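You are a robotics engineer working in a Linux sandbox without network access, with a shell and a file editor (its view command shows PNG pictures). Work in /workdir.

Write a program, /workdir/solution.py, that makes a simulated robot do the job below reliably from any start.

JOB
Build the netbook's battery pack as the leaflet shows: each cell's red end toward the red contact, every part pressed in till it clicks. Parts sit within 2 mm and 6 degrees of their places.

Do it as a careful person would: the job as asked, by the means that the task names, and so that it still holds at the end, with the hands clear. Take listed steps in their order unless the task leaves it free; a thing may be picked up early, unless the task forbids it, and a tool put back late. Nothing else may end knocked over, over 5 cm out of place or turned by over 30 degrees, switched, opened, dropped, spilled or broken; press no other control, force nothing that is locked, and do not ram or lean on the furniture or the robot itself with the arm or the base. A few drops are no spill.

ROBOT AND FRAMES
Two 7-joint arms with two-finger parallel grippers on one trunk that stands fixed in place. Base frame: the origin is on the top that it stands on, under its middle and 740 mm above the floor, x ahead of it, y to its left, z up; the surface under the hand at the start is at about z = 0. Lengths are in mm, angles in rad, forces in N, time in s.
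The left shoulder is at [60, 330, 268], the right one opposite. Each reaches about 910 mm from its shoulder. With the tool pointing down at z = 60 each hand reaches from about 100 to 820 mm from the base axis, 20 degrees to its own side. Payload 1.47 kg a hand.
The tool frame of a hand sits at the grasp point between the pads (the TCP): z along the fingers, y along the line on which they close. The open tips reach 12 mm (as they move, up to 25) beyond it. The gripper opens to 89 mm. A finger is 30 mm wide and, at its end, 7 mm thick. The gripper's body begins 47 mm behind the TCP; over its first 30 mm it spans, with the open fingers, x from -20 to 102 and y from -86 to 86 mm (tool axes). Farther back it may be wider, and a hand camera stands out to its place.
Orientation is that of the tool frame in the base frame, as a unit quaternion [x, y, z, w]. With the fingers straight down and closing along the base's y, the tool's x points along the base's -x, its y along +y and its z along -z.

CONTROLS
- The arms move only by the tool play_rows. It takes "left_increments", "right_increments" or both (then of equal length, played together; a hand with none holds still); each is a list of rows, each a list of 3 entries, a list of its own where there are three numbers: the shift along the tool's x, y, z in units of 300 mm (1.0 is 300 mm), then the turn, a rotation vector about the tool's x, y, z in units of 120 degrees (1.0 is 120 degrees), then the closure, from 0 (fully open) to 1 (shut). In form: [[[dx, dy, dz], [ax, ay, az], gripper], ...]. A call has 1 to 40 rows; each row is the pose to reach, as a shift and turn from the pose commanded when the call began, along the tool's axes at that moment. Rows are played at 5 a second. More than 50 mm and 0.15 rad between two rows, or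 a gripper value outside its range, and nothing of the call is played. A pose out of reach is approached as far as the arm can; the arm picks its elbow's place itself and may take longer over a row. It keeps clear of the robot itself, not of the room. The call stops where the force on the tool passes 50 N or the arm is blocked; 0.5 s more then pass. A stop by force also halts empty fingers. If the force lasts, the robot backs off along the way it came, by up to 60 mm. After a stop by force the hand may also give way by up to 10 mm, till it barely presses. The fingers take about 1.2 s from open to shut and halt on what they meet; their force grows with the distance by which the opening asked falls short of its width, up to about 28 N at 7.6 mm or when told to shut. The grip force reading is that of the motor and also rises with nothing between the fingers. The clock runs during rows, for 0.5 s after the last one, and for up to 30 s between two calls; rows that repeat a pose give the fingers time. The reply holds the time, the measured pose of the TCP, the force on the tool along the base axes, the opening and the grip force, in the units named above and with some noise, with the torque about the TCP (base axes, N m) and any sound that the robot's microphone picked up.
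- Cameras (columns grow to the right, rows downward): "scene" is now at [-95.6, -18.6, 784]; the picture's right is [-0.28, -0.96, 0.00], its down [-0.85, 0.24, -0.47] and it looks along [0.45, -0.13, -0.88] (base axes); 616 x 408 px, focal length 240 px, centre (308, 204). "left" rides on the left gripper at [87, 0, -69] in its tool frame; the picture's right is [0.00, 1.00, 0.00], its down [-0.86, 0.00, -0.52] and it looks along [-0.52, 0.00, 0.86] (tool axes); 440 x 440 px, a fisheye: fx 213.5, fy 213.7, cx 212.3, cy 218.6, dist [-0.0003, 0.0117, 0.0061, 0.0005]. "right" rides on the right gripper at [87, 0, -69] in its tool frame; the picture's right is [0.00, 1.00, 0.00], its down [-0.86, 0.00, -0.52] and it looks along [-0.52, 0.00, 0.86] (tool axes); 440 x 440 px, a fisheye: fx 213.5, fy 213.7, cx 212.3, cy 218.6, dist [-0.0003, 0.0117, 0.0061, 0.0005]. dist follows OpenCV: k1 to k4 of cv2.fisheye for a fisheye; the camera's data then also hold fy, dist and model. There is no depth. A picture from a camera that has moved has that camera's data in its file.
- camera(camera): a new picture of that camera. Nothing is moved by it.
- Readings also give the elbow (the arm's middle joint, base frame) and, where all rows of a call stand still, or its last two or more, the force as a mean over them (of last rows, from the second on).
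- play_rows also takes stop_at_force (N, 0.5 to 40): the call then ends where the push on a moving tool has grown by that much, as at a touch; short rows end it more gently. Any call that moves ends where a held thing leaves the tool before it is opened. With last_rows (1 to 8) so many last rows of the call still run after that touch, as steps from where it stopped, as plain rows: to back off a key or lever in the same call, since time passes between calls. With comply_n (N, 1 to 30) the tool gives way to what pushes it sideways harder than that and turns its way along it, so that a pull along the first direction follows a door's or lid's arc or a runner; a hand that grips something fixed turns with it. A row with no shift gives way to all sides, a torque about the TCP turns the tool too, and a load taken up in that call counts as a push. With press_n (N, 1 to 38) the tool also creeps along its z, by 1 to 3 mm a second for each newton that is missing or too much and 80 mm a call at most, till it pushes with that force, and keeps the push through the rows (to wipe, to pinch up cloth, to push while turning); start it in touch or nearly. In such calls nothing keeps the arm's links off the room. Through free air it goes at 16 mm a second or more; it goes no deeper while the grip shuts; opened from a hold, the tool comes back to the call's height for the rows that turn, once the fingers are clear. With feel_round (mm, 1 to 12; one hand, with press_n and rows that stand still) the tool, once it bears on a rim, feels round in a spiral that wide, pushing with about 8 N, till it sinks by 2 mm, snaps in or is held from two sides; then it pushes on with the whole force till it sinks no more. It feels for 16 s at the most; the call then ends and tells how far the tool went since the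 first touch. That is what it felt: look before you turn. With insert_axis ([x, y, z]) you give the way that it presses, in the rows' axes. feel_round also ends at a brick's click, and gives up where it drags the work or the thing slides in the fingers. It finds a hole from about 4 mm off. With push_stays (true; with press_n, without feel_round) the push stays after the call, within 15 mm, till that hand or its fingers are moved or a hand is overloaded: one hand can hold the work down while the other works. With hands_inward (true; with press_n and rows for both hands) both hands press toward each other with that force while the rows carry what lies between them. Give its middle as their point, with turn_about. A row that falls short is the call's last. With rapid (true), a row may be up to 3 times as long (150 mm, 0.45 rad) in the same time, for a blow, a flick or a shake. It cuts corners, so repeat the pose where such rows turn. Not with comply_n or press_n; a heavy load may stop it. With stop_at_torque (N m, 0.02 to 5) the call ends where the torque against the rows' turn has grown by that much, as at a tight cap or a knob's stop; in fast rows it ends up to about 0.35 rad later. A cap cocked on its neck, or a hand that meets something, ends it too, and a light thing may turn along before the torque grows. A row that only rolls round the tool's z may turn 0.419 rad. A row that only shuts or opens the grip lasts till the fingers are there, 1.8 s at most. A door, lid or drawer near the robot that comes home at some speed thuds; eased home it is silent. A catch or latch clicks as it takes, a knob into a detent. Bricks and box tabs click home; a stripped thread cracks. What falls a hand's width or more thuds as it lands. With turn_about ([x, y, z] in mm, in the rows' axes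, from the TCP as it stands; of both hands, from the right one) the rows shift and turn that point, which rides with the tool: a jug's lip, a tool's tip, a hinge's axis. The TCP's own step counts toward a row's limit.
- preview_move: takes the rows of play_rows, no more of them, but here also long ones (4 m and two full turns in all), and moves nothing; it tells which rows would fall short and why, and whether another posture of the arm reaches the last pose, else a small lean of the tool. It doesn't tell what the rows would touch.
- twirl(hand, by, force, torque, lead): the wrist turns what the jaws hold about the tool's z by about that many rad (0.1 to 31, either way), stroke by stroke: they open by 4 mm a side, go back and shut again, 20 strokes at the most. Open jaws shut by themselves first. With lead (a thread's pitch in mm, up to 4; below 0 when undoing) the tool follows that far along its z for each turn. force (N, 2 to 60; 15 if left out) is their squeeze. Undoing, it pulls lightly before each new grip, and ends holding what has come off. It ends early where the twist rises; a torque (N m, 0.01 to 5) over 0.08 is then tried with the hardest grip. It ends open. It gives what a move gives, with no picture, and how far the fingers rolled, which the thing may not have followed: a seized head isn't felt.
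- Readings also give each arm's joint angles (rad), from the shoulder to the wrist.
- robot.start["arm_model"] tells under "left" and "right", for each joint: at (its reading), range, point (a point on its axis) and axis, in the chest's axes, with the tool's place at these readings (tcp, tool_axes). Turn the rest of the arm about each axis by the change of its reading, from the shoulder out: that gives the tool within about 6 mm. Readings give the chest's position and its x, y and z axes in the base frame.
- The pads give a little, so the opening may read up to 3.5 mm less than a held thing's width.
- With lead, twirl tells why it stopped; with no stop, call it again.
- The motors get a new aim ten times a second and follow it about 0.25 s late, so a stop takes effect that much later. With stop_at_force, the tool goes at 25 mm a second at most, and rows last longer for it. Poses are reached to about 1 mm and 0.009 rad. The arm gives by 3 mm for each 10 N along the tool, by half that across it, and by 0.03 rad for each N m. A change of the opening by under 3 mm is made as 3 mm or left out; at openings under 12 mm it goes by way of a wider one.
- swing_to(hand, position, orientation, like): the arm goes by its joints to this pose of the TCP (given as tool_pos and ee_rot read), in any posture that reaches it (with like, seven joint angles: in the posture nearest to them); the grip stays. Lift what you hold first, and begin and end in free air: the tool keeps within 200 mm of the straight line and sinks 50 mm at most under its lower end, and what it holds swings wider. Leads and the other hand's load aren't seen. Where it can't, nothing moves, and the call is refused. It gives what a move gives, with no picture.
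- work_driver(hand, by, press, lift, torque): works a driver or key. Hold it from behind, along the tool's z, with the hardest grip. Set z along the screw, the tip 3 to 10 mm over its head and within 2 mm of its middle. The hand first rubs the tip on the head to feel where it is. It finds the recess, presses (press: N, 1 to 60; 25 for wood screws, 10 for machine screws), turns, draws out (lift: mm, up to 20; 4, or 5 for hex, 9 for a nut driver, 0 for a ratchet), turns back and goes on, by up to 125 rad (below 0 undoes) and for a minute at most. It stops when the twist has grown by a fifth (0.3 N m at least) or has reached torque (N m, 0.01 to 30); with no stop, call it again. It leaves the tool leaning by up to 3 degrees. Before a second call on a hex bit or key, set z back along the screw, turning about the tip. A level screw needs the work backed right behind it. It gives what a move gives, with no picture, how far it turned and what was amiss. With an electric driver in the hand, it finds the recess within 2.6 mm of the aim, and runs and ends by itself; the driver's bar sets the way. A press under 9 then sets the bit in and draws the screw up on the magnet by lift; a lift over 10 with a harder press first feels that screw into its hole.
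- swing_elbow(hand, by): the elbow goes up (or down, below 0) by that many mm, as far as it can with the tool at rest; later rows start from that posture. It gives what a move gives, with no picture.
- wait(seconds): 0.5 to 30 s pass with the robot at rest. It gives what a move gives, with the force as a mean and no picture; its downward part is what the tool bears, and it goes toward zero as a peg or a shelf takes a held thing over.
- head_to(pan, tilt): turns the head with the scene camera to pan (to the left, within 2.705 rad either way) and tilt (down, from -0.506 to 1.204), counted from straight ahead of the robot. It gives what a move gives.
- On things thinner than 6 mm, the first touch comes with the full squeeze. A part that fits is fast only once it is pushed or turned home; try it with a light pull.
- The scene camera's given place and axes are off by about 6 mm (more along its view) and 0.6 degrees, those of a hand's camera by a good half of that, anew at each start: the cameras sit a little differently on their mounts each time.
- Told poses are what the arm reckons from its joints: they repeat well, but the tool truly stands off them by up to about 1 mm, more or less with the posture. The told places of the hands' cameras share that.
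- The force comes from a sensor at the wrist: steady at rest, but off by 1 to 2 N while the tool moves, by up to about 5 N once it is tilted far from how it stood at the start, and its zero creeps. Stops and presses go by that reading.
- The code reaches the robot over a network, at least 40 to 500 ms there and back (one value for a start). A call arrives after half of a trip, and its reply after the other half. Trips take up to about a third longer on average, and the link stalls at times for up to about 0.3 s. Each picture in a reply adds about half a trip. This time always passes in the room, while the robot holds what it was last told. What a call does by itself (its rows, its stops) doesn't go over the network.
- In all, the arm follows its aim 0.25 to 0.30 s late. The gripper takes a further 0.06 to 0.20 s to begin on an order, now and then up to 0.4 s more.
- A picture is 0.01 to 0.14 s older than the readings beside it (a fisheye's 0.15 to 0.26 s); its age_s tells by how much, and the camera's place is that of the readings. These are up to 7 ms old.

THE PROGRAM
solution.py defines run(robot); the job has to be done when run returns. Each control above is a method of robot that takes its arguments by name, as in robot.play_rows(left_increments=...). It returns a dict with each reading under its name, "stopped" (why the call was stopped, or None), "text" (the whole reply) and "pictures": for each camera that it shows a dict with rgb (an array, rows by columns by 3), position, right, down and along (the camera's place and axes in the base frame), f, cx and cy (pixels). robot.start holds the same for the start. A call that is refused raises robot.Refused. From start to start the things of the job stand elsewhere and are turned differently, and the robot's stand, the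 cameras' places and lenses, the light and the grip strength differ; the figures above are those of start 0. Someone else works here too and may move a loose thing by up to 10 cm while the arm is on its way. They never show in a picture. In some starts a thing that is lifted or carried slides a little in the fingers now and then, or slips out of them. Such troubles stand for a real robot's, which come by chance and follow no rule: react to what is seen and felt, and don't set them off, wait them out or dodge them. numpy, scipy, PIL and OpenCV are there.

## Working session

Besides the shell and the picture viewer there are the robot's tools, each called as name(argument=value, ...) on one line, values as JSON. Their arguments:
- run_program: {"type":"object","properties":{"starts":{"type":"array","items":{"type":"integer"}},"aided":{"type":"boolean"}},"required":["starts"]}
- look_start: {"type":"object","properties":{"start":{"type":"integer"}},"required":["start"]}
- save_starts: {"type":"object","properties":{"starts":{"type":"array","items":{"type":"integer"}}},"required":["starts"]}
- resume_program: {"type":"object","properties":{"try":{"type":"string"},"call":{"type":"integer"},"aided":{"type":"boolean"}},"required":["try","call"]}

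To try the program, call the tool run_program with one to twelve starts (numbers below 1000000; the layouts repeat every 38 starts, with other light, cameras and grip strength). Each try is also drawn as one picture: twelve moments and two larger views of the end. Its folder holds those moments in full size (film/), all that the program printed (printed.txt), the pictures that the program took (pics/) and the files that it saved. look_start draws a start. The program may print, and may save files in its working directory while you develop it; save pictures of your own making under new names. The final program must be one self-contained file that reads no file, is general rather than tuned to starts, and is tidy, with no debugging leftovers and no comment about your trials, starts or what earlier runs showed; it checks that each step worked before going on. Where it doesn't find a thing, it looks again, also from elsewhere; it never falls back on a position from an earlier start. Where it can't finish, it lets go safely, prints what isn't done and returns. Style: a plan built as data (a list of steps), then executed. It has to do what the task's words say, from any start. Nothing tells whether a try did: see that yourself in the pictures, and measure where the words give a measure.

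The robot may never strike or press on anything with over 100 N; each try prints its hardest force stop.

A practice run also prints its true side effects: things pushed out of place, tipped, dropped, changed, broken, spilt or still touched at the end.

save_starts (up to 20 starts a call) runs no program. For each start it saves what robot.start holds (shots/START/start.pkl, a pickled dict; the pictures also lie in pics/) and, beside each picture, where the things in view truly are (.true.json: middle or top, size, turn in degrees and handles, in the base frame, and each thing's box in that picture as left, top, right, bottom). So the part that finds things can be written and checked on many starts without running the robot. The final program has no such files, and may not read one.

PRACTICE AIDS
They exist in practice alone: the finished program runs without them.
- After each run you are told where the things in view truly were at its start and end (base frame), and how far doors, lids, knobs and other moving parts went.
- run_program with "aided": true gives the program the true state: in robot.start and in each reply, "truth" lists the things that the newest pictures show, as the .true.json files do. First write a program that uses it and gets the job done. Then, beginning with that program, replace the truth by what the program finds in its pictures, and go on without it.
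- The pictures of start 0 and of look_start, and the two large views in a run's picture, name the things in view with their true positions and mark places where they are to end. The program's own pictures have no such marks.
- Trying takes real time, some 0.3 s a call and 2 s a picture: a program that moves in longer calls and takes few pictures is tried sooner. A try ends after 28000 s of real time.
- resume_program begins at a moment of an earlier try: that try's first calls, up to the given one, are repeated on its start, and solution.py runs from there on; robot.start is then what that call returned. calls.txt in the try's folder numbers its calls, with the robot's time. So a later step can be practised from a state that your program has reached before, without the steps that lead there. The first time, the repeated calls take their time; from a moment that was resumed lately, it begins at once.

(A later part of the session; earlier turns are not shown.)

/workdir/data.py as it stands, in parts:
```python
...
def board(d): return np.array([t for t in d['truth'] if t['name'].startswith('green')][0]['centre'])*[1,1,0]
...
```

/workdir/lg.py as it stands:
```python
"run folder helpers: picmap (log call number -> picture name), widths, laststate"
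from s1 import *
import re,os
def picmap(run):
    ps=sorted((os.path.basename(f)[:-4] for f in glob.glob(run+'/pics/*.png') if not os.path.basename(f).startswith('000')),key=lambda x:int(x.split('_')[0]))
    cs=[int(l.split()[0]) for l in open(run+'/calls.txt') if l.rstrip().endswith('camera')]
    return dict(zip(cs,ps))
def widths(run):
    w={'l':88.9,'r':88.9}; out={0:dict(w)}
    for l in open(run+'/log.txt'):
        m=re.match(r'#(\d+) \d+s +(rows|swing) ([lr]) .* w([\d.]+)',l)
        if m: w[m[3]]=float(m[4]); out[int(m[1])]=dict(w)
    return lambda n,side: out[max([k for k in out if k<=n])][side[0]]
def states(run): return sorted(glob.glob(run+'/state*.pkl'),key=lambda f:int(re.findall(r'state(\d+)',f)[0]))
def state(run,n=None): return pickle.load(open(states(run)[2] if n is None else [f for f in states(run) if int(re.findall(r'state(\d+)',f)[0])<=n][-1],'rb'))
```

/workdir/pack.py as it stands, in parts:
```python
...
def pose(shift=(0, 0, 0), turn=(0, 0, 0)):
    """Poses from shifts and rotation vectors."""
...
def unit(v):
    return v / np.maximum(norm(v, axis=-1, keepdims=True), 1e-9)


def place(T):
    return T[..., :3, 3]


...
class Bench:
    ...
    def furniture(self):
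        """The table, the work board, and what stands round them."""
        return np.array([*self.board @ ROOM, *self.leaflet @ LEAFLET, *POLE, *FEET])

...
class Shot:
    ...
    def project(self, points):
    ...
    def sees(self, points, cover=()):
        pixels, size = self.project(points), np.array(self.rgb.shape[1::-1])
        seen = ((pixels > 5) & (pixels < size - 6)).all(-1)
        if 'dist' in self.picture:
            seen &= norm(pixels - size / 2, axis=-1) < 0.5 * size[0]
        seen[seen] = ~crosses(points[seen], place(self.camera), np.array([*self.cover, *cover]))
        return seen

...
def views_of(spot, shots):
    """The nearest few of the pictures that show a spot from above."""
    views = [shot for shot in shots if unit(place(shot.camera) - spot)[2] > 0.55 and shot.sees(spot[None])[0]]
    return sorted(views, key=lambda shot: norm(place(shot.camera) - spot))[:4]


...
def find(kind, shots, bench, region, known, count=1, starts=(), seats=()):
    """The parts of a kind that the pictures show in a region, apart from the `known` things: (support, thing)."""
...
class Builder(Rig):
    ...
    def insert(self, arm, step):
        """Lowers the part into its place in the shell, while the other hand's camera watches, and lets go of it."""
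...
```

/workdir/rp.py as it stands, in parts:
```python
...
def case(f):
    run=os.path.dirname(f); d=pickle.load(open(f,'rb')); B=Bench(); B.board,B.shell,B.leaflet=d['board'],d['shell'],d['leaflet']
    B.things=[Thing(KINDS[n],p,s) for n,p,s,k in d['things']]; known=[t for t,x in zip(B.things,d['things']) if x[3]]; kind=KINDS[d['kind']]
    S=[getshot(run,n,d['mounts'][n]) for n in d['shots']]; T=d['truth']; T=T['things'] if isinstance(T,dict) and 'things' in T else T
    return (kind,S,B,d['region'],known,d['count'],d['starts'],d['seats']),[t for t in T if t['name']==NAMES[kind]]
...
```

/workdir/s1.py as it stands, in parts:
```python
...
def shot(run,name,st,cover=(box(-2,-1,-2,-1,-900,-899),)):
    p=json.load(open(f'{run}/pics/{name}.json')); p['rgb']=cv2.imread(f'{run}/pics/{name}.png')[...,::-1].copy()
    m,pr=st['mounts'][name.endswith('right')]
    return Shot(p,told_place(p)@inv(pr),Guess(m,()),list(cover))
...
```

```bash
cd /workdir && export OMP_NUM_THREADS=1 OPENBLAS_NUM_THREADS=1; grep -vE "swing|rows|park|survey|no yellow|back_off|take_stock|=====|none" runs/039_start167/log.txt | awk '{n=substr($1,2)+0; if(n>430) print}' | cut -c1-190; AT="(490,305,15)" R=60 python3 rp.py 039_167:48:yel 039_167:427:yel
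```

```text
#453 915s   find lid 0.74 [440.4, 4.7, 19.3] x[-0.0, -1.0, 0.0] z[-0.01, 0.0, 1.0] err[0.4, -0.3, 0.3] true yaw-90.0 tilt0 3s
#453 915s   find cell 0.84 [289.3, -233.9, 21.0] x[-0.94, -0.33, 0.0] z[0.0, 0.0, 1.0] err[1.3, 0.1, 0.0] true yaw-160.0 tilt11 15s
#453 915s   find cell 0.83 [155.9, -127.3, 9.3] x[-0.82, 0.57, -0.0] z[-0.0, 0.0, 1.0] err[0.9, -0.3, 0.3] true yaw145.0 tilt11 15s
#453 915s   find cell 0.81 [237.1, -67.6, 21.4] x[-0.11, -0.99, -0.0] z[-0.0, -0.0, 1.0] err[0.1, 0.4, 0.4] true yaw-96.0 tilt20 15s
#453 915s   find cell 0.77 [326.0, -151.1, 21.3] x[0.8, 0.6, 0.0] z[-0.0, -0.0, 1.0] err[-0.0, -0.1, 0.3] true yaw37.0 tilt11 15s
#453 915s   find cell 0.76 [461.4, -177.1, 21.2] x[-0.52, -0.86, -0.0] z[-0.0, 0.0, 1.0] err[0.4, -0.1, 0.2] true yaw-121.0 tilt19 15s
#453 915s   find cell 0.75 [316.3, -357.2, 21.5] x[-0.13, -0.99, 0.0] z[0.0, 0.0, 1.0] err[0.3, 0.8, 0.5] true yaw-98.0 tilt11 15s
#479 987s   find lid 0.75 [440.5, 4.7, 19.3] x[-0.01, -1.0, 0.0] z[-0.01, 0.0, 1.0] err[0.5, -0.3, 0.3] true yaw-90.0 tilt0 5s
#479 987s   find cell 0.82 [156.1, -127.6, 9.2] x[-0.82, 0.57, 0.0] z[0.0, -0.0, 1.0] err[1.1, -0.6, 0.2] true yaw145.0 tilt11 16s
#479 987s   find cell 0.81 [289.3, -233.7, 21.0] x[-0.95, -0.32, 0.0] z[0.0, 0.0, 1.0] err[1.3, 0.3, -0.0] true yaw-160.0 tilt11 16s
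#479 987s   find cell 0.79 [325.9, -150.7, 21.3] x[0.8, 0.61, 0.0] z[-0.0, -0.0, 1.0] err[-0.1, 0.3, 0.3] true yaw37.0 tilt11 16s
#479 987s   find cell 0.79 [237.1, -67.8, 21.3] x[-0.1, -0.99, -0.01] z[-0.0, -0.01, 1.0] err[0.1, 0.2, 0.3] true yaw-96.0 tilt20 16s
#479 987s   find cell 0.79 [461.4, -176.8, 21.0] x[-0.52, -0.86, 0.0] z[-0.0, 0.0, 1.0] err[0.4, 0.2, -0.0] true yaw-121.0 tilt19 16s
#479 987s   find cell 0.73 [316.5, -357.4, 21.6] x[-0.13, -0.99, 0.0] z[0.0, 0.0, 1.0] err[0.5, 0.6, 0.6] true yaw-98.0 tilt11 16s
#505 1060s   find lid 0.72 [440.6, 4.4, 19.3] x[-0.0, -1.0, 0.0] z[-0.01, 0.0, 1.0] err[0.6, -0.6, 0.3] true yaw-90.0 tilt0 5s
#505 1060s   find cell 0.83 [289.4, -233.9, 21.1] x[-0.94, -0.33, 0.0] z[0.0, 0.0, 1.0] err[1.4, 0.1, 0.1] true yaw-160.0 tilt11 19s
#505 1060s   find cell 0.82 [156.1, -127.6, 9.5] x[-0.82, 0.57, 0.0] z[0.0, -0.0, 1.0] err[1.1, -0.6, 0.5] true yaw145.0 tilt11 19s
#505 1060s   find cell 0.82 [237.1, -67.9, 21.4] x[-0.1, -0.99, -0.01] z[-0.0, -0.01, 1.0] err[0.1, 0.1, 0.4] true yaw-96.0 tilt20 19s
#505 1060s   find cell 0.76 [316.1, -357.0, 21.5] x[-0.13, -0.99, -0.0] z[0.0, -0.0, 1.0] err[0.1, 1.0, 0.5] true yaw-98.0 tilt11 19s
#505 1060s   find cell 0.76 [326.1, -151.0, 21.4] x[0.79, 0.61, 0.0] z[-0.0, -0.0, 1.0] err[0.1, -0.0, 0.4] true yaw37.0 tilt11 19s
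#505 1060s   find cell 0.73 [461.6, -177.0, 21.2] x[-0.51, -0.86, -0.0] z[-0.0, 0.0, 1.0] err[0.6, 0.0, 0.2] true yaw-121.0 tilt19 19s
#531 1137s   find lid 0.72 [440.7, 4.6, 19.3] x[-0.0, -1.0, 0.0] z[-0.0, 0.0, 1.0] err[0.7, -0.4, 0.3] true yaw-90.0 tilt0 5s
#531 1137s   find cell 0.85 [289.5, -234.0, 21.0] x[-0.94, -0.33, 0.0] z[0.0, 0.0, 1.0] err[1.5, 0.0, 0.0] true yaw-160.0 tilt11 19s
#531 1137s   find cell 0.83 [237.3, -67.8, 21.4] x[-0.1, -0.99, -0.0] z[-0.0, -0.0, 1.0] err[0.3, 0.2, 0.4] true yaw-96.0 tilt20 19s
#531 1137s   find cell 0.80 [156.1, -127.5, 9.1] x[-0.82, 0.57, -0.0] z[-0.0, 0.0, 1.0] err[1.1, -0.5, 0.1] true yaw145.0 tilt11 19s
#531 1137s   find cell 0.80 [326.3, -151.1, 21.2] x[0.8, 0.61, 0.0] z[-0.0, -0.0, 1.0] err[0.3, -0.1, 0.2] true yaw37.0 tilt11 19s
#531 1137s   find cell 0.76 [316.4, -357.4, 21.5] x[-0.13, -0.99, 0.0] z[0.0, 0.0, 1.0] err[0.4, 0.6, 0.5] true yaw-98.0 tilt11 19s
#531 1137s   find cell 0.74 [461.8, -177.0, 21.1] x[-0.52, -0.86, 0.0] z[0.0, 0.0, 1.0] err[0.8, -0.0, 0.1] true yaw-121.0 tilt19 19s
#557 1216s   find lid 0.75 [440.7, 4.7, 19.4] x[-0.0, -1.0, 0.0] z[-0.01, 0.0, 1.0] err[0.7, -0.3, 0.4] true yaw-90.0 tilt0 5s
#557 1216s   find cell 0.84 [155.9, -127.5, 9.2] x[-0.82, 0.57, 0.0] z[0.0, 0.0, 1.0] err[0.9, -0.5, 0.2] true yaw145.0 tilt11 19s
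#557 1216s   find cell 0.83 [289.6, -234.0, 21.2] x[-0.94, -0.33, 0.01] z[0.0, 0.0, 1.0] err[1.6, 0.0, 0.2] true yaw-160.0 tilt11 19s
#557 1216s   find cell 0.83 [237.1, -67.9, 21.2] x[-0.1, -0.99, -0.0] z[-0.0, -0.0, 1.0] err[0.1, 0.1, 0.2] true yaw-96.0 tilt20 19s
#557 1216s   find cell 0.77 [326.2, -151.1, 21.3] x[0.8, 0.61, 0.0] z[-0.0, -0.0, 1.0] err[0.2, -0.1, 0.3] true yaw37.0 tilt11 19s
#557 1216s   find cell 0.73 [461.7, -177.1, 21.2] x[-0.52, -0.86, 0.0] z[-0.0, 0.0, 1.0] err[0.7, -0.1, 0.2] true yaw-121.0 tilt19 19s
#557 1216s   find cell 0.72 [316.3, -357.2, 21.7] x[-0.13, -0.99, -0.0] z[0.0, -0.0, 1.0] err[0.3, 0.8, 0.7] true yaw-98.0 tilt11 19s
#583 1294s   find lid 0.74 [440.5, 4.7, 19.3] x[-0.0, -1.0, 0.0] z[-0.01, 0.0, 1.0] err[0.5, -0.3, 0.3] true yaw-90.0 tilt0 4s
#583 1294s   find cell 0.83 [289.4, -233.7, 20.8] x[-0.95, -0.33, 0.0] z[0.0, 0.0, 1.0] err[1.4, 0.3, -0.2] true yaw-160.0 tilt11 15s
#583 1294s   find cell 0.82 [237.1, -67.5, 21.4] x[-0.1, -0.99, -0.01] z[-0.0, -0.01, 1.0] err[0.1, 0.5, 0.4] true yaw-96.0 tilt20 15s
#583 1294s   find cell 0.81 [155.9, -127.2, 9.2] x[-0.82, 0.57, -0.0] z[-0.0, 0.0, 1.0] err[0.9, -0.2, 0.2] true yaw145.0 tilt11 15s
#583 1294s   find cell 0.81 [326.2, -150.5, 21.1] x[0.8, 0.6, 0.0] z[-0.0, -0.0, 1.0] err[0.2, 0.5, 0.1] true yaw37.0 tilt11 15s
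#583 1294s   find cell 0.79 [461.5, -176.7, 20.8] x[-0.52, -0.85, 0.01] z[0.0, 0.0, 1.0] err[0.5, 0.3, -0.2] true yaw-121.0 tilt19 15s
#583 1294s   find cell 0.75 [316.4, -357.4, 21.5] x[-0.13, -0.99, 0.0] z[0.0, 0.0, 1.0] err[0.4, 0.6, 0.5] true yaw-98.0 tilt11 15s
#609 1367s   find lid 0.73 [440.7, 4.6, 19.3] x[-0.0, -1.0, 0.0] z[-0.01, 0.0, 1.0] err[0.7, -0.4, 0.3] true yaw-90.0 tilt0 3s
#609 1367s   find cell 0.84 [237.1, -68.0, 21.3] x[-0.1, -0.99, -0.0] z[-0.0, -0.0, 1.0] err[0.1, -0.0, 0.3] true yaw-96.0 tilt20 13s
#609 1367s   find cell 0.84 [155.8, -127.5, 9.3] x[-0.82, 0.57, -0.0] z[-0.0, 0.0, 1.0] err[0.8, -0.5, 0.3] true yaw145.0 tilt11 13s
#609 1367s   find cell 0.79 [289.6, -233.9, 21.2] x[-0.94, -0.33, 0.0] z[0.0, 0.0, 1.0] err[1.6, 0.1, 0.2] true yaw-160.0 tilt11 13s
#609 1367s   find cell 0.76 [316.0, -357.1, 21.4] x[-0.13, -0.99, -0.0] z[0.0, -0.0, 1.0] err[-0.0, 0.9, 0.4] true yaw-98.0 tilt11 13s
#609 1367s   find cell 0.73 [326.2, -151.2, 21.4] x[0.8, 0.61, 0.0] z[-0.0, -0.0, 1.0] err[0.2, -0.2, 0.4] true yaw37.0 tilt11 13s
#609 1367s   find cell 0.72 [461.6, -177.1, 21.2] x[-0.51, -0.86, -0.0] z[-0.0, 0.0, 1.0] err[0.6, -0.1, 0.2] true yaw-121.0 tilt19 13s
#635 1438s   find lid 0.73 [440.6, 4.6, 19.3] x[-0.0, -1.0, 0.0] z[-0.0, 0.0, 1.0] err[0.6, -0.4, 0.3] true yaw-90.0 tilt0 5s
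#635 1438s   find cell 0.88 [289.4, -233.7, 21.1] x[-0.94, -0.33, 0.0] z[0.0, -0.0, 1.0] err[1.4, 0.3, 0.1] true yaw-160.0 tilt11 19s
#635 1438s   find cell 0.83 [236.9, -67.8, 21.3] x[-0.1, -0.99, -0.0] z[-0.0, -0.0, 1.0] err[-0.1, 0.2, 0.3] true yaw-96.0 tilt20 19s
#635 1438s   find cell 0.83 [155.7, -127.3, 9.4] x[-0.82, 0.57, -0.0] z[0.0, 0.0, 1.0] err[0.7, -0.3, 0.4] true yaw145.0 tilt11 19s
#635 1438s   find cell 0.81 [326.0, -151.1, 21.2] x[0.8, 0.6, 0.0] z[-0.0, -0.0, 1.0] err[0.0, -0.1, 0.2] true yaw37.0 tilt11 19s
#635 1438s   find cell 0.77 [316.4, -356.9, 21.6] x[-0.13, -0.99, 0.0] z[0.0, 0.0, 1.0] err[0.4, 1.1, 0.6] true yaw-98.0 tilt11 19s
#635 1438s   find cell 0.77 [461.5, -177.2, 21.0] x[-0.52, -0.86, 0.0] z[0.0, 0.0, 1.0] err[0.5, -0.2, 0.0] true yaw-121.0 tilt19 19s
#661 1515s   find lid 0.76 [440.6, 5.1, 19.4] x[-0.0, -1.0, 0.0] z[-0.01, 0.0, 1.0] err[0.6, 0.1, 0.4] true yaw-90.0 tilt0 3s
#661 1515s   find cell 0.85 [289.4, -234.0, 21.0] x[-0.94, -0.33, 0.0] z[0.0, 0.0, 1.0] err[1.4, -0.0, 0.0] true yaw-160.0 tilt11 13s
#661 1515s   find cell 0.83 [155.8, -127.3, 9.3] x[-0.82, 0.57, -0.0] z[-0.0, 0.0, 1.0] err[0.8, -0.3, 0.3] true yaw145.0 tilt11 13s
#661 1515s   find cell 0.82 [237.0, -67.7, 21.3] x[-0.1, -0.99, -0.0] z[0.0, -0.0, 1.0] err[-0.0, 0.3, 0.3] true yaw-96.0 tilt20 13s
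#661 1515s   find cell 0.80 [326.0, -151.1, 21.3] x[0.8, 0.61, 0.0] z[-0.0, -0.0, 1.0] err[0.0, -0.1, 0.3] true yaw37.0 tilt11 13s
#661 1515s   find cell 0.76 [461.7, -177.0, 21.0] x[-0.52, -0.85, 0.0] z[0.0, 0.0, 1.0] err[0.7, -0.0, 0.0] true yaw-121.0 tilt19 13s
#661 1515s   find cell 0.76 [316.4, -357.4, 21.5] x[-0.13, -0.99, -0.0] z[0.0, -0.0, 1.0] err[0.4, 0.6, 0.5] true yaw-98.0 tilt11 13s
#687 1586s   find lid 0.73 [440.6, 4.6, 19.3] x[-0.0, -1.0, 0.0] z[-0.01, 0.01, 1.0] err[0.6, -0.4, 0.3] true yaw-90.0 tilt0 4s
#687 1586s   find cell 0.85 [237.1, -67.7, 21.4] x[-0.1, -0.99, -0.0] z[-0.0, -0.0, 1.0] err[0.1, 0.3, 0.4] true yaw-96.0 tilt20 13s
#687 1586s   find cell 0.83 [289.4, -234.1, 21.2] x[-0.94, -0.33, 0.0] z[0.0, 0.0, 1.0] err[1.4, -0.1, 0.2] true yaw-160.0 tilt11 13s
#687 1586s   find cell 0.80 [156.2, -127.4, 9.5] x[-0.82, 0.57, -0.0] z[-0.0, 0.0, 1.0] err[1.2, -0.4, 0.5] true yaw145.0 tilt11 13s
#687 1586s   find cell 0.75 [316.1, -357.1, 21.6] x[-0.13, -0.99, -0.0] z[0.0, -0.0, 1.0] err[0.1, 0.9, 0.6] true yaw-98.0 tilt11 13s
#687 1586s   find cell 0.74 [326.2, -151.3, 21.4] x[0.8, 0.61, 0.0] z[-0.0, -0.0, 1.0] err[0.2, -0.3, 0.4] true yaw37.0 tilt11 13s
#687 1586s   find cell 0.71 [461.6, -177.1, 21.2] x[-0.52, -0.86, 0.0] z[-0.0, 0.0, 1.0] err[0.6, -0.1, 0.2] true yaw-121.0 tilt19 13s
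#713 1652s   find lid 0.75 [440.8, 4.6, 19.2] x[-0.0, -1.0, 0.0] z[-0.01, 0.0, 1.0] err[0.8, -0.4, 0.2] true yaw-90.0 tilt0 5s
#713 1652s   find cell 0.82 [289.5, -234.3, 21.1] x[-0.95, -0.32, 0.0] z[0.0, 0.0, 1.0] err[1.5, -0.3, 0.1] true yaw-160.0 tilt11 14s
#713 1652s   find cell 0.82 [237.1, -67.8, 21.3] x[-0.11, -0.99, -0.01] z[-0.0, -0.01, 1.0] err[0.1, 0.2, 0.3] true yaw-96.0 tilt20 14s
#713 1652s   find cell 0.81 [156.2, -127.5, 9.3] x[-0.82, 0.57, -0.0] z[-0.0, 0.0, 1.0] err[1.2, -0.5, 0.3] true yaw145.0 tilt11 14s
#713 1652s   find cell 0.79 [326.2, -151.3, 21.3] x[0.8, 0.61, 0.0] z[-0.0, -0.0, 1.0] err[0.2, -0.3, 0.3] true yaw37.0 tilt11 14s
#713 1652s   find cell 0.76 [461.8, -177.4, 21.1] x[-0.52, -0.86, 0.0] z[-0.0, 0.0, 1.0] err[0.8, -0.4, 0.1] true yaw-121.0 tilt19 14s
#713 1652s   find cell 0.72 [316.6, -357.6, 21.6] x[-0.13, -0.99, -0.0] z[0.0, -0.0, 1.0] err[0.6, 0.4, 0.6] true yaw-98.0 tilt11 14s
#739 1723s   find lid 0.72 [440.5, 4.8, 19.3] x[-0.0, -1.0, 0.0] z[-0.0, 0.0, 1.0] err[0.5, -0.2, 0.3] true yaw-90.0 tilt0 5s
#739 1723s   find cell 0.82 [289.1, -234.0, 21.0] x[-0.95, -0.33, 0.0] z[0.0, 0.0, 1.0] err[1.1, 0.0, 0.0] true yaw-160.0 tilt11 19s
#739 1723s   find cell 0.82 [155.7, -127.3, 9.4] x[-0.82, 0.57, 0.0] z[0.0, -0.0, 1.0] err[0.7, -0.3, 0.4] true yaw145.0 tilt11 19s
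#739 1723s   find cell 0.80 [236.8, -67.7, 21.3] x[-0.1, -1.0, -0.0] z[0.0, -0.01, 1.0] err[-0.2, 0.3, 0.3] true yaw-96.0 tilt20 19s
#739 1723s   find cell 0.79 [325.8, -151.0, 21.3] x[0.8, 0.61, 0.0] z[-0.0, -0.0, 1.0] err[-0.2, -0.0, 0.3] true yaw37.0 tilt11 19s
#739 1723s   find cell 0.76 [461.4, -177.1, 21.2] x[-0.52, -0.86, -0.0] z[-0.0, 0.0, 1.0] err[0.4, -0.1, 0.2] true yaw-121.0 tilt19 19s
#739 1723s   find cell 0.75 [316.2, -357.3, 21.5] x[-0.13, -0.99, -0.0] z[0.0, -0.0, 1.0] err[0.2, 0.7, 0.5] true yaw-98.0 tilt11 19s
#765 1797s   find lid 0.75 [440.8, 4.9, 19.4] x[-0.0, -1.0, 0.0] z[-0.01, 0.0, 1.0] err[0.8, -0.1, 0.4] true yaw-90.0 tilt0 3s
#765 1797s   find cell 0.85 [289.4, -233.8, 20.8] x[-0.94, -0.33, 0.0] z[0.0, 0.0, 1.0] err[1.4, 0.2, -0.2] true yaw-160.0 tilt11 11s
#765 1797s   find cell 0.83 [155.9, -127.1, 9.0] x[-0.82, 0.57, -0.0] z[-0.0, 0.0, 1.0] err[0.9, -0.1, -0.0] true yaw145.0 tilt11 11s
#765 1797s   find cell 0.83 [237.3, -67.4, 21.3] x[-0.1, -0.99, -0.0] z[0.0, -0.0, 1.0] err[0.3, 0.6, 0.3] true yaw-96.0 tilt20 11s
#765 1797s   find cell 0.80 [326.0, -150.9, 21.1] x[0.8, 0.6, 0.0] z[-0.0, -0.0, 1.0] err[0.0, 0.1, 0.1] true yaw37.0 tilt11 11s
#765 1797s   find cell 0.78 [316.4, -357.4, 21.5] x[-0.13, -0.99, -0.0] z[0.0, -0.0, 1.0] err[0.4, 0.6, 0.5] true yaw-98.0 tilt11 11s
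#765 1797s   find cell 0.77 [461.7, -176.9, 20.9] x[-0.52, -0.86, 0.0] z[0.0, 0.0, 1.0] err[0.7, 0.1, -0.1] true yaw-121.0 tilt19 11s
#791 1862s   find lid 0.76 [440.7, 4.7, 19.2] x[-0.0, -1.0, 0.0] z[-0.01, 0.0, 1.0] err[0.7, -0.3, 0.2] true yaw-90.0 tilt0 5s
#791 1862s   find cell 0.86 [289.2, -234.0, 20.9] x[-0.95, -0.33, 0.0] z[0.0, 0.0, 1.0] err[1.2, 0.0, -0.1] true yaw-160.0 tilt11 18s
#791 1862s   find cell 0.82 [156.0, -127.5, 9.2] x[-0.82, 0.57, -0.0] z[-0.0, 0.0, 1.0] err[1.0, -0.5, 0.2] true yaw145.0 tilt11 18s
#791 1862s   find cell 0.81 [237.0, -67.9, 21.2] x[-0.11, -0.99, -0.01] z[-0.0, -0.01, 1.0] err[-0.0, 0.1, 0.2] true yaw-96.0 tilt20 18s
#791 1862s   find cell 0.80 [325.9, -151.1, 21.1] x[0.8, 0.6, 0.0] z[-0.0, -0.0, 1.0] err[-0.1, -0.1, 0.1] true yaw37.0 tilt11 18s
#791 1862s   find cell 0.77 [461.5, -177.1, 21.0] x[-0.52, -0.86, 0.0] z[0.0, 0.0, 1.0] err[0.5, -0.1, -0.0] true yaw-121.0 tilt19 18s
#791 1862s   find cell 0.76 [316.5, -357.4, 21.6] x[-0.13, -0.99, 0.0] z[0.0, 0.0, 1.0] err[0.5, 0.6, 0.6] true yaw-98.0 tilt11 18s
#817 1938s   find lid 0.73 [440.6, 4.6, 19.4] x[-0.0, -1.0, 0.0] z[-0.01, 0.0, 1.0] err[0.6, -0.4, 0.4] true yaw-90.0 tilt0 4s
#817 1938s   find cell 0.84 [289.2, -234.0, 21.1] x[-0.94, -0.33, 0.0] z[0.0, 0.0, 1.0] err[1.2, 0.0, 0.1] true yaw-160.0 tilt11 14s
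#817 1938s   find cell 0.83 [237.0, -67.7, 21.3] x[-0.1, -0.99, -0.01] z[-0.0, -0.01, 1.0] err[0.0, 0.3, 0.3] true yaw-96.0 tilt20 14s
#817 1938s   find cell 0.82 [155.9, -127.3, 9.3] x[-0.82, 0.57, -0.0] z[-0.0, 0.0, 1.0] err[0.9, -0.3, 0.3] true yaw145.0 tilt11 14s
#817 1938s   find cell 0.75 [316.1, -357.3, 21.6] x[-0.13, -0.99, 0.0] z[0.0, 0.0, 1.0] err[0.1, 0.7, 0.6] true yaw-98.0 tilt11 14s
#817 1938s   find cell 0.75 [326.0, -151.2, 21.3] x[0.8, 0.61, 0.0] z[-0.0, -0.0, 1.0] err[-0.0, -0.2, 0.3] true yaw37.0 tilt11 14s
#817 1938s   find cell 0.73 [461.6, -177.0, 21.2] x[-0.52, -0.86, 0.0] z[-0.0, 0.0, 1.0] err[0.6, 0.0, 0.2] true yaw-121.0 tilt19 14s
#843 2006s   find lid 0.75 [440.7, 4.8, 19.3] x[-0.0, -1.0, 0.0] z[-0.01, 0.0, 1.0] err[0.7, -0.2, 0.3] true yaw-90.0 tilt0 5s
#843 2006s   find cell 0.83 [289.1, -234.1, 20.9] x[-0.95, -0.32, 0.0] z[0.0, 0.0, 1.0] err[1.1, -0.1, -0.1] true yaw-160.0 tilt11 18s
#843 2006s   find cell 0.83 [155.8, -127.5, 9.2] x[-0.82, 0.57, -0.0] z[-0.0, 0.0, 1.0] err[0.8, -0.5, 0.2] true yaw145.0 tilt11 18s
#843 2006s   find cell 0.81 [237.0, -67.7, 21.3] x[-0.1, -0.99, -0.0] z[-0.0, -0.0, 1.0] err[0.0, 0.3, 0.3] true yaw-96.0 tilt20 18s
#843 2006s   find cell 0.80 [325.8, -151.1, 21.2] x[0.8, 0.6, 0.0] z[-0.0, -0.0, 1.0] err[-0.2, -0.1, 0.2] true yaw37.0 tilt11 18s
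#843 2006s   find cell 0.77 [461.5, -177.0, 21.0] x[-0.52, -0.86, 0.0] z[0.0, 0.0, 1.0] err[0.5, -0.0, 0.0] true yaw-121.0 tilt19 18s
#843 2006s   find cell 0.72 [316.3, -357.7, 21.6] x[-0.13, -0.99, -0.0] z[0.0, -0.0, 1.0] err[0.3, 0.3, 0.6] true yaw-98.0 tilt11 18s
#869 2083s   find lid 0.75 [440.7, 4.8, 19.3] x[-0.0, -1.0, 0.0] z[-0.01, 0.0, 1.0] err[0.7, -0.2, 0.3] true yaw-90.0 tilt0 4s
#869 2083s   find cell 0.83 [155.8, -127.4, 9.3] x[-0.82, 0.57, 0.0] z[0.0, 0.0, 1.0] err[0.8, -0.4, 0.3] true yaw145.0 tilt11 14s
#869 2083s   find cell 0.83 [289.3, -234.1, 21.0] x[-0.95, -0.33, 0.0] z[0.0, 0.0, 1.0] err[1.3, -0.1, 0.0] true yaw-160.0 tilt11 14s
#869 2083s   find cell 0.82 [236.9, -67.7, 21.1] x[-0.1, -1.0, -0.01] z[-0.0, -0.01, 1.0] err[-0.1, 0.3, 0.1] true yaw-96.0 tilt20 14s
#869 2083s   find cell 0.79 [326.0, -151.1, 21.3] x[0.79, 0.61, 0.0] z[-0.0, -0.0, 1.0] err[0.0, -0.1, 0.3] true yaw37.0 tilt11 14s
#869 2083s   find cell 0.75 [316.3, -357.5, 21.5] x[-0.13, -0.99, -0.0] z[0.0, -0.0, 1.0] err[0.3, 0.5, 0.5] true yaw-98.0 tilt11 14s
#869 2083s   find cell 0.75 [461.5, -177.4, 21.1] x[-0.52, -0.86, -0.0] z[-0.0, 0.0, 1.0] err[0.5, -0.4, 0.1] true yaw-121.0 tilt19 14s
#895 2156s   find lid 0.74 [440.5, 4.6, 19.3] x[-0.0, -1.0, 0.0] z[-0.01, 0.0, 1.0] err[0.5, -0.4, 0.3] true yaw-90.0 tilt0 5s
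#895 2156s   find cell 0.82 [236.8, -67.6, 21.4] x[-0.1, -1.0, -0.0] z[0.0, -0.0, 1.0] err[-0.2, 0.4, 0.4] true yaw-96.0 tilt20 13s
#895 2156s   find cell 0.82 [155.4, -127.2, 9.0] x[-0.82, 0.57, -0.0] z[-0.0, 0.0, 1.0] err[0.4, -0.2, 0.0] true yaw145.0 tilt11 13s
#895 2156s   find cell 0.79 [289.3, -233.9, 21.0] x[-0.94, -0.33, 0.0] z[0.0, 0.0, 1.0] err[1.3, 0.1, -0.0] true yaw-160.0 tilt11 13s
#895 2156s   find cell 0.75 [325.9, -150.9, 21.3] x[0.8, 0.61, 0.0] z[-0.0, -0.0, 1.0] err[-0.1, 0.1, 0.3] true yaw37.0 tilt11 13s
#895 2156s   find cell 0.74 [461.5, -176.7, 21.2] x[-0.52, -0.86, 0.0] z[-0.0, 0.0, 1.0] err[0.5, 0.3, 0.2] true yaw-121.0 tilt19 13s
#895 2156s   find cell 0.73 [316.1, -357.5, 21.6] x[-0.13, -0.99, -0.0] z[0.0, -0.0, 1.0] err[0.1, 0.5, 0.6] true yaw-98.0 tilt11 13s
#921 2227s   find lid 0.72 [440.8, 4.7, 19.2] x[-0.0, -1.0, 0.0] z[-0.01, 0.0, 1.0] err[0.8, -0.3, 0.2] true yaw-90.0 tilt0 5s
#921 2227s   find cell 0.84 [289.2, -234.0, 21.0] x[-0.94, -0.33, 0.0] z[0.0, 0.0, 1.0] err[1.2, 0.0, -0.0] true yaw-160.0 tilt11 15s
#921 2227s   find cell 0.84 [156.0, -127.5, 9.2] x[-0.82, 0.57, 0.0] z[0.0, 0.0, 1.0] err[1.0, -0.5, 0.2] true yaw145.0 tilt11 15s
#921 2227s   find cell 0.81 [237.1, -67.7, 21.2] x[-0.1, -0.99, -0.01] z[-0.0, -0.01, 1.0] err[0.1, 0.3, 0.2] true yaw-96.0 tilt20 15s
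#921 2227s   find cell 0.78 [325.9, -151.0, 21.2] x[0.8, 0.6, 0.0] z[-0.0, -0.0, 1.0] err[-0.1, 0.0, 0.2] true yaw37.0 tilt11 15s
#921 2227s   find cell 0.76 [316.1, -357.4, 21.6] x[-0.13, -0.99, 0.0] z[0.0, 0.0, 1.0] err[0.1, 0.6, 0.6] true yaw-98.0 tilt11 15s
#921 2227s   find cell 0.73 [461.7, -176.7, 21.1] x[-0.52, -0.86, 0.0] z[-0.0, 0.0, 1.0] err[0.7, 0.3, 0.1] true yaw-121.0 tilt19 15s
#947 2302s   find lid 0.75 [440.6, 4.5, 19.5] x[-0.0, -1.0, 0.0] z[-0.0, 0.0, 1.0] err[0.6, -0.5, 0.5] true yaw-90.0 tilt0 4s
#947 2302s   find cell 0.86 [289.2, -233.9, 20.9] x[-0.94, -0.33, 0.0] z[0.0, 0.0, 1.0] err[1.2, 0.1, -0.1] true yaw-160.0 tilt11 16s
#947 2302s   find cell 0.83 [155.9, -127.4, 9.2] x[-0.82, 0.57, -0.0] z[-0.0, 0.0, 1.0] err[0.9, -0.4, 0.2] true yaw145.0 tilt11 16s
#947 2302s   find cell 0.81 [237.1, -67.7, 21.4] x[-0.1, -0.99, -0.0] z[-0.0, -0.0, 1.0] err[0.1, 0.3, 0.4] true yaw-96.0 tilt20 16s
#947 2302s   find cell 0.80 [326.0, -150.9, 21.2] x[0.8, 0.6, 0.0] z[-0.0, -0.0, 1.0] err[-0.0, 0.1, 0.2] true yaw37.0 tilt11 16s
#947 2302s   find cell 0.76 [461.6, -177.0, 21.0] x[-0.52, -0.86, 0.0] z[0.0, 0.0, 1.0] err[0.6, 0.0, 0.0] true yaw-121.0 tilt19 16s
#947 2302s   find cell 0.76 [316.2, -357.3, 21.4] x[-0.13, -0.99, 0.0] z[0.0, 0.0, 1.0] err[0.2, 0.7, 0.4] true yaw-98.0 tilt11 16s
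#973 2377s   find lid 0.75 [440.7, 4.8, 19.4] x[-0.0, -1.0, 0.0] z[-0.01, 0.0, 1.0] err[0.7, -0.2, 0.4] true yaw-90.0 tilt0 4s
#973 2377s   find cell 0.85 [289.3, -233.9, 21.0] x[-0.94, -0.33, 0.0] z[0.0, 0.0, 1.0] err[1.3, 0.1, -0.0] true yaw-160.0 tilt11 12s
#973 2377s   find cell 0.84 [155.9, -127.4, 9.2] x[-0.82, 0.57, -0.0] z[-0.0, 0.0, 1.0] err[0.9, -0.4, 0.2] true yaw145.0 tilt11 12s
#973 2377s   find cell 0.83 [237.1, -67.7, 21.3] x[-0.1, -0.99, -0.0] z[-0.0, -0.0, 1.0] err[0.1, 0.3, 0.3] true yaw-96.0 tilt20 12s
#973 2377s   find cell 0.78 [326.1, -151.0, 21.2] x[0.8, 0.6, 0.0] z[-0.0, -0.0, 1.0] err[0.1, 0.0, 0.2] true yaw37.0 tilt11 12s
#973 2377s   find cell 0.76 [316.3, -357.3, 21.6] x[-0.13, -0.99, -0.0] z[0.0, -0.0, 1.0] err[0.3, 0.7, 0.6] true yaw-98.0 tilt11 12s
#973 2377s   find cell 0.75 [461.6, -177.0, 21.1] x[-0.52, -0.86, 0.0] z[-0.0, 0.0, 1.0] err[0.6, 0.0, 0.1] true yaw-121.0 tilt19 12s
#999 2445s   find lid 0.74 [440.7, 4.9, 19.4] x[-0.0, -1.0, 0.0] z[-0.01, 0.0, 1.0] err[0.7, -0.1, 0.4] true yaw-90.0 tilt0 3s
#999 2445s   find cell 0.84 [237.2, -67.6, 21.2] x[-0.1, -0.99, -0.0] z[-0.0, -0.0, 1.0] err[0.2, 0.4, 0.2] true yaw-96.0 tilt20 11s
#999 2445s   find cell 0.82 [156.2, -127.5, 9.3] x[-0.82, 0.57, -0.0] z[-0.0, 0.0, 1.0] err[1.2, -0.5, 0.3] true yaw145.0 tilt11 11s
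#999 2445s   find cell 0.78 [289.8, -233.9, 21.1] x[-0.94, -0.33, 0.0] z[0.0, 0.0, 1.0] err[1.8, 0.1, 0.1] true yaw-160.0 tilt11 11s
#999 2445s   find cell 0.74 [461.9, -176.9, 21.2] x[-0.52, -0.86, 0.0] z[-0.0, 0.0, 1.0] err[0.9, 0.1, 0.2] true yaw-121.0 tilt19 11s
#999 2445s   find cell 0.72 [326.5, -151.0, 21.4] x[0.79, 0.61, 0.0] z[-0.0, -0.0, 1.0] err[0.5, -0.0, 0.4] true yaw37.0 tilt11 11s
#999 2445s   find cell 0.70 [316.4, -357.2, 21.7] x[-0.13, -0.99, 0.0] z[0.0, 0.0, 1.0] err[0.4, 0.8, 0.7] true yaw-98.0 tilt11 11s
#1025 2510s   find lid 0.73 [440.8, 4.5, 19.3] x[-0.0, -1.0, 0.0] z[-0.01, 0.0, 1.0] err[0.8, -0.5, 0.3] true yaw-90.0 tilt0 4s
#1025 2510s   find cell 0.86 [289.3, -233.9, 20.9] x[-0.94, -0.33, 0.0] z[0.0, 0.0, 1.0] err[1.3, 0.1, -0.1] true yaw-160.0 tilt11 15s
#1025 2510s   find cell 0.83 [156.0, -127.5, 9.3] x[-0.82, 0.57, -0.0] z[-0.0, 0.0, 1.0] err[1.0, -0.5, 0.3] true yaw145.0 tilt11 15s
#1025 2510s   find cell 0.81 [237.1, -67.7, 21.2] x[-0.1, -0.99, -0.01] z[-0.0, -0.01, 1.0] err[0.1, 0.3, 0.2] true yaw-96.0 tilt20 15s
#1025 2510s   find cell 0.80 [325.9, -151.0, 21.2] x[0.8, 0.61, 0.0] z[-0.0, -0.0, 1.0] err[-0.1, 0.0, 0.2] true yaw37.0 tilt11 15s
#1025 2510s   find cell 0.77 [461.6, -177.0, 21.0] x[-0.52, -0.86, 0.0] z[0.0, 0.0, 1.0] err[0.6, -0.0, 0.0] true yaw-121.0 tilt19 15s
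#1025 2510s   find cell 0.76 [316.3, -357.2, 21.6] x[-0.13, -0.99, 0.0] z[0.0, 0.0, 1.0] err[0.3, 0.8, 0.6] true yaw-98.0 tilt11 15s
#1051 2581s   find lid 0.74 [440.5, 4.7, 19.6] x[-0.0, -1.0, 0.0] z[-0.01, 0.0, 1.0] err[0.5, -0.3, 0.6] true yaw-90.0 tilt0 4s
#1051 2581s   find cell 0.85 [289.2, -233.8, 20.9] x[-0.95, -0.33, 0.0] z[0.0, 0.0, 1.0] err[1.2, 0.2, -0.1] true yaw-160.0 tilt11 13s
#1051 2581s   find cell 0.83 [156.1, -127.4, 9.2] x[-0.82, 0.57, -0.0] z[-0.0, 0.0, 1.0] err[1.1, -0.4, 0.2] true yaw145.0 tilt11 13s
#1051 2581s   find cell 0.81 [237.1, -67.6, 21.3] x[-0.1, -0.99, -0.01] z[-0.0, -0.01, 1.0] err[0.1, 0.4, 0.3] true yaw-96.0 tilt20 13s
#1051 2581s   find cell 0.80 [325.9, -150.8, 21.1] x[0.8, 0.6, 0.0] z[-0.0, -0.0, 1.0] err[-0.1, 0.2, 0.1] true yaw37.0 tilt11 13s
#1051 2581s   find cell 0.75 [461.5, -176.9, 21.0] x[-0.52, -0.86, 0.0] z[0.0, 0.0, 1.0] err[0.5, 0.1, 0.0] true yaw-121.0 tilt19 13s
#1051 2581s   find cell 0.74 [316.4, -357.2, 21.6] x[-0.13, -0.99, 0.0] z[0.0, 0.0, 1.0] err[0.4, 0.8, 0.6] true yaw-98.0 tilt11 13s
#1077 2651s   find lid 0.73 [440.6, 4.6, 19.3] x[-0.0, -1.0, 0.0] z[-0.01, 0.0, 1.0] err[0.6, -0.4, 0.3] true yaw-90.0 tilt0 3s
#1077 2651s   find cell 0.88 [289.0, -233.6, 21.0] x[-0.94, -0.33, 0.0] z[0.0, 0.0, 1.0] err[1.0, 0.4, 0.0] true yaw-160.0 tilt11 12s
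#1077 2651s   find cell 0.82 [237.0, -67.5, 21.3] x[-0.11, -0.99, -0.01] z[-0.0, -0.01, 1.0] err[0.0, 0.5, 0.3] true yaw-96.0 tilt20 12s
#1077 2651s   find cell 0.81 [156.2, -127.3, 9.4] x[-0.82, 0.57, 0.0] z[0.0, -0.0, 1.0] err[1.2, -0.3, 0.4] true yaw145.0 tilt11 12s
#1077 2651s   find cell 0.79 [325.8, -150.8, 21.3] x[0.8, 0.6, 0.0] z[-0.0, -0.0, 1.0] err[-0.2, 0.2, 0.3] true yaw37.0 tilt11 12s
#1077 2651s   find cell 0.77 [461.4, -177.1, 21.1] x[-0.52, -0.85, -0.0] z[-0.0, 0.0, 1.0] err[0.4, -0.1, 0.1] true yaw-121.0 tilt19 12s
#1077 2651s   find cell 0.77 [316.1, -357.0, 21.5] x[-0.13, -0.99, 0.0] z[0.0, 0.0, 1.0] err[0.1, 1.0, 0.5] true yaw-98.0 tilt11 12s
#1103 2715s   find lid 0.73 [440.6, 4.8, 19.4] x[-0.0, -1.0, 0.0] z[-0.01, 0.0, 1.0] err[0.6, -0.2, 0.4] true yaw-90.0 tilt0 3s
#1103 2715s   find cell 0.82 [237.0, -67.8, 21.5] x[-0.1, -0.99, -0.0] z[0.0, -0.0, 1.0] err[0.0, 0.2, 0.5] true yaw-96.0 tilt20 10s
#1103 2715s   find cell 0.81 [156.0, -127.4, 9.4] x[-0.82, 0.57, -0.0] z[-0.0, 0.0, 1.0] err[1.0, -0.4, 0.4] true yaw145.0 tilt11 10s
#1103 2715s   find cell 0.79 [289.4, -233.7, 21.0] x[-0.95, -0.32, 0.0] z[0.0, 0.0, 1.0] err[1.4, 0.3, 0.0] true yaw-160.0 tilt11 10s
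#1103 2715s   find cell 0.76 [326.1, -150.7, 21.3] x[0.8, 0.61, 0.0] z[-0.0, -0.0, 1.0] err[0.1, 0.3, 0.3] true yaw37.0 tilt11 10s
#1103 2715s   find cell 0.76 [461.4, -176.7, 21.1] x[-0.52, -0.86, -0.0] z[-0.0, 0.0, 1.0] err[0.4, 0.3, 0.1] true yaw-121.0 tilt19 10s
#1103 2715s   find cell 0.72 [316.3, -357.3, 21.6] x[-0.13, -0.99, -0.0] z[0.0, -0.0, 1.0] err[0.3, 0.7, 0.6] true yaw-98.0 tilt11 10s
#1129 2779s   find lid 0.74 [440.8, 5.0, 19.3] x[-0.0, -1.0, 0.0] z[-0.01, 0.0, 1.0] err[0.8, -0.0, 0.3] true yaw-90.0 tilt0 3s
#1129 2779s   find cell 0.84 [237.1, -67.4, 21.1] x[-0.1, -0.99, -0.0] z[-0.0, -0.0, 1.0] err[0.1, 0.6, 0.1] true yaw-96.0 tilt20 12s
#1129 2779s   find cell 0.83 [155.9, -127.1, 9.1] x[-0.82, 0.57, -0.0] z[-0.0, 0.0, 1.0] err[0.9, -0.1, 0.1] true yaw145.0 tilt11 12s
#1129 2779s   find cell 0.83 [289.5, -233.8, 21.0] x[-0.94, -0.33, 0.0] z[0.0, 0.0, 1.0] err[1.5, 0.2, -0.0] true yaw-160.0 tilt11 12s
#1129 2779s   find cell 0.78 [326.2, -150.9, 21.3] x[0.8, 0.6, 0.0] z[-0.0, -0.0, 1.0] err[0.2, 0.1, 0.3] true yaw37.0 tilt11 12s
#1129 2779s   find cell 0.77 [461.8, -176.9, 21.1] x[-0.52, -0.86, 0.0] z[-0.0, 0.0, 1.0] err[0.8, 0.1, 0.1] true yaw-121.0 tilt19 12s
#1129 2779s   find cell 0.75 [316.4, -357.3, 21.5] x[-0.13, -0.99, 0.0] z[0.0, 0.0, 1.0] err[0.4, 0.7, 0.5] true yaw-98.0 tilt11 12s
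#1129 2779s   find yellow contact 0.35 [490.6, 305.5, 20.1] x[-0.02, 0.97, -0.24] z[1.0, -0.01, -0.1] err[0.6, 0.5, 5.1] true yaw0.0 tilt90 5s
#1129 2779s locate right 
#1137 2814s   find yellow contact 0.68 [490.6, 304.7, 15.7] x[-0.03, 1.0, 0.0] z[1.0, 0.03, -0.0] err[0.6, -0.3, 0.7] true yaw0.0 tilt90 2s
#1137 2814s pick right 
#1137 2814s find_top right 
#1140 2820s   find_top sup [0.63] moved [0.1, 0.0, -0.1, 0.0, 0.2, 0.0] err[0.5, -0.2, 0.7] true yaw0.0 tilt90
#1140 2820s   sag 0.00 bottom dir -180 eye [-0.0, 125.0, -4.0]
#1143 2825s   find_top sup [0.61] moved [0.3, -0.0, -0.0, 0.0, -0.0, 0.0] err[0.5, 0.0, 0.7] true yaw0.0 tilt90
#1143 2825s   sag 0.00 bottom dir -180 eye [17.0, 108.0, -5.0]
#1147 2832s   find_top sup [0.61] moved [0.0, -0.0, 0.3, 0.0, 0.1, -0.0] err[0.9, -0.2, 0.7] true yaw0.0 tilt90
#1147 2832s   sag 0.00 bottom dir -180 eye [-25.0, 148.0, 1.0]
#1152 2840s   pick sup [0.72, 0.71, 0.67] moved [-0.1, -0.1, 0.0, 0.1, -0.1, 0.3] err[0.6, -0.4, 0.7] true yaw0.0 tilt90 lens[-0.2, 0.1, 0.0, -0.0, -0.0, 0.0] lens[0.3, -0.1, -0.2, 0.0, 0.0,
#1152 2840s close_on right w19.0 gap5 cost9.6 tool [3.7, 26.2, 0.0] x[0.97, 0.26, 0.0] z[0.26, -0.97, 0.0]
#1156 2848s lay_down right 
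#1160 2858s locate left 
#1168 2874s   find yellow contact 0.60 [231.5, 44.6, 15.9] x[1.0, -0.0, 0.01] z[-0.0, -1.0, 0.0] err[0.5, -0.4, 0.9] true yaw-103.0 tilt90 7s
#1168 2874s pick left 
#1168 2874s find_top left 
#1171 2887s   find_top sup [0.67] moved [-0.9, 0.0, 0.5, 0.0, 0.2, -0.0] err[1.4, 0.2, 0.9] true yaw-103.0 tilt90
#1171 2887s   sag -0.26 bottom dir 90 eye [-7.0, 150.0, -1.0]
#1176 2894s   pick sup [0.71, 0.66, 0.53] moved [0.2, -0.0, -0.4, -0.2, 0.1, 0.1] err[0.8, 0.0, 0.9] true yaw-103.0 tilt90 lens[-0.4, -0.2, 0.0, 0.0, -0.1, -0.0] lens[-0.0, 0.0, -0.3, 0.0, -
#1176 2894s close_on left w19.0 gap5 cost4.8 tool [21.0, 23.2, 0.0] x[-1.0, 0.0, 0.0] z[0.0, -1.0, 0.0]
#1180 2902s lay_down left 
#1185 2914s end cpu 1040
039_167:48:yel 19.1s true [([289.0, 170.0, 15.0], -48.0, 90), ([490.0, 305.0, 15.0], 0.0, 90)]
   0.73 [289.78 170.03  14.93] x [ 0.74  0.67 -0.  ] z [ 0.67 -0.74 -0.  ] err [ 0.78  0.03 -0.07]
039_167:427:yel 6.2s true [([336.0, 40.0, 24.0], 90.0, 0), ([490.0, 305.0, 15.0], 0.0, 90)]
```

View /tmp/a.png

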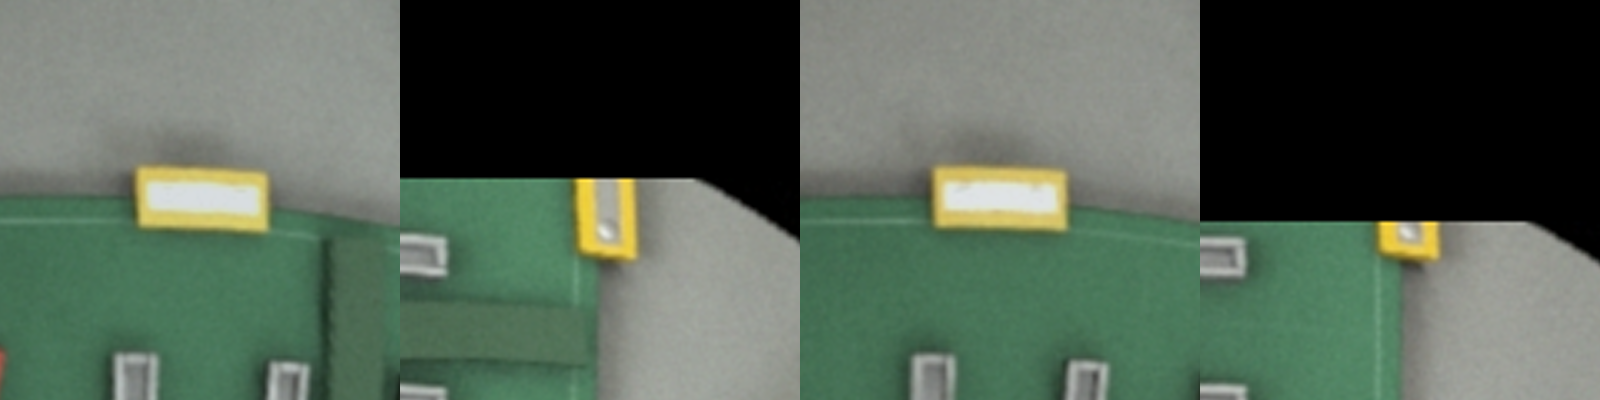

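```bash
cd /workdir && export OMP_NUM_THREADS=1 OPENBLAS_NUM_THREADS=1; cat > d1.py <<'P'
"debug a find: python3 d1.py run:call:kind x y z"
from rp import *
import pack
run,n,k=sys.argv[1].split(':'); c=np.array(sys.argv[2:5],float)
args,T=case(glob.glob(f"runs/{run.replace('_','_start')}/find{n}_{k}*.pkl")[0])
_s,_f=pack.sightings,pack.fit
def s(kind,colour,shot,*a):
    o=list(_s(kind,colour,shot,*a))
    for sc,p,t in o:
        if norm(p-c)<40: print('seen',shot.n,round(float(sc),2),p.round(),t)
    return o
def f(kind,start,slack,shots,bench,cover):
    o=_f(kind,start,slack,shots,bench,cover)
    if norm(place(start)-c)<40: print('fit',place(start).round(),'->',place(o[1].pose).round(1),o[1].pose[2,:3].round(2),round(o[0],2),[v.n for v in views_of(place(start),shots)])
    return o
pack.sightings,pack.fit=s,f
print([(round(a,2),place(t.pose).round()) for a,t in pack.find(*args)])
P
python3 d1.py 039_167:427:yel 490 305 15 | head -24
```

```text
[]
```

```bash
cd /workdir && export OMP_NUM_THREADS=1 OPENBLAS_NUM_THREADS=1; cat > /tmp/d2.py <<'P'
import sys; sys.path.insert(0,'/workdir')
from rp import *
args,T=case(glob.glob("runs/039_start167/find427_yel*.pkl")[0]); kind,S,B,region,known=args[:5]
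c=np.array([490,305,17.])
print(region, B.leaflet[:3,3], B.board[:3,3])
for s in S:
    print(s.n,place(s.camera).round(),unit(place(s.camera)-c)[2].round(2),s.sees(c[None]),s.sees(c[None],B.furniture()[2:]),s.project(c).round())
P
python3 /tmp/d2.py
```

```text
(20, np.float64(690.3135464121387), np.float64(-515.0780367713537), np.float64(524.9219632286463)) [519.15 -16.74   0.  ] [340.31   4.92   0.  ]
404 [470. 345. 245.] 0.98 [ True] [ True] [252.  85.]
407 [173. 376. 300.] 0.66 [False] [False] [326. 330.]
410 [191. 175. 245.] 0.57 [False] [False] [435.  47.]
413 [410. 173. 245.] 0.83 [False] [False] [289.  -8.]
417 [ 471. -333.  244.] 0.34 [False] [False] [-79. 159.]
420 [ 171. -367.  299.] 0.35 [False] [False] [287. 323.]
423 [ 207. -161.  245.] 0.39 [False] [False] [ 54. 380.]
426 [ 412. -166.  245.] 0.43 [False] [False] [178. 340.]
```

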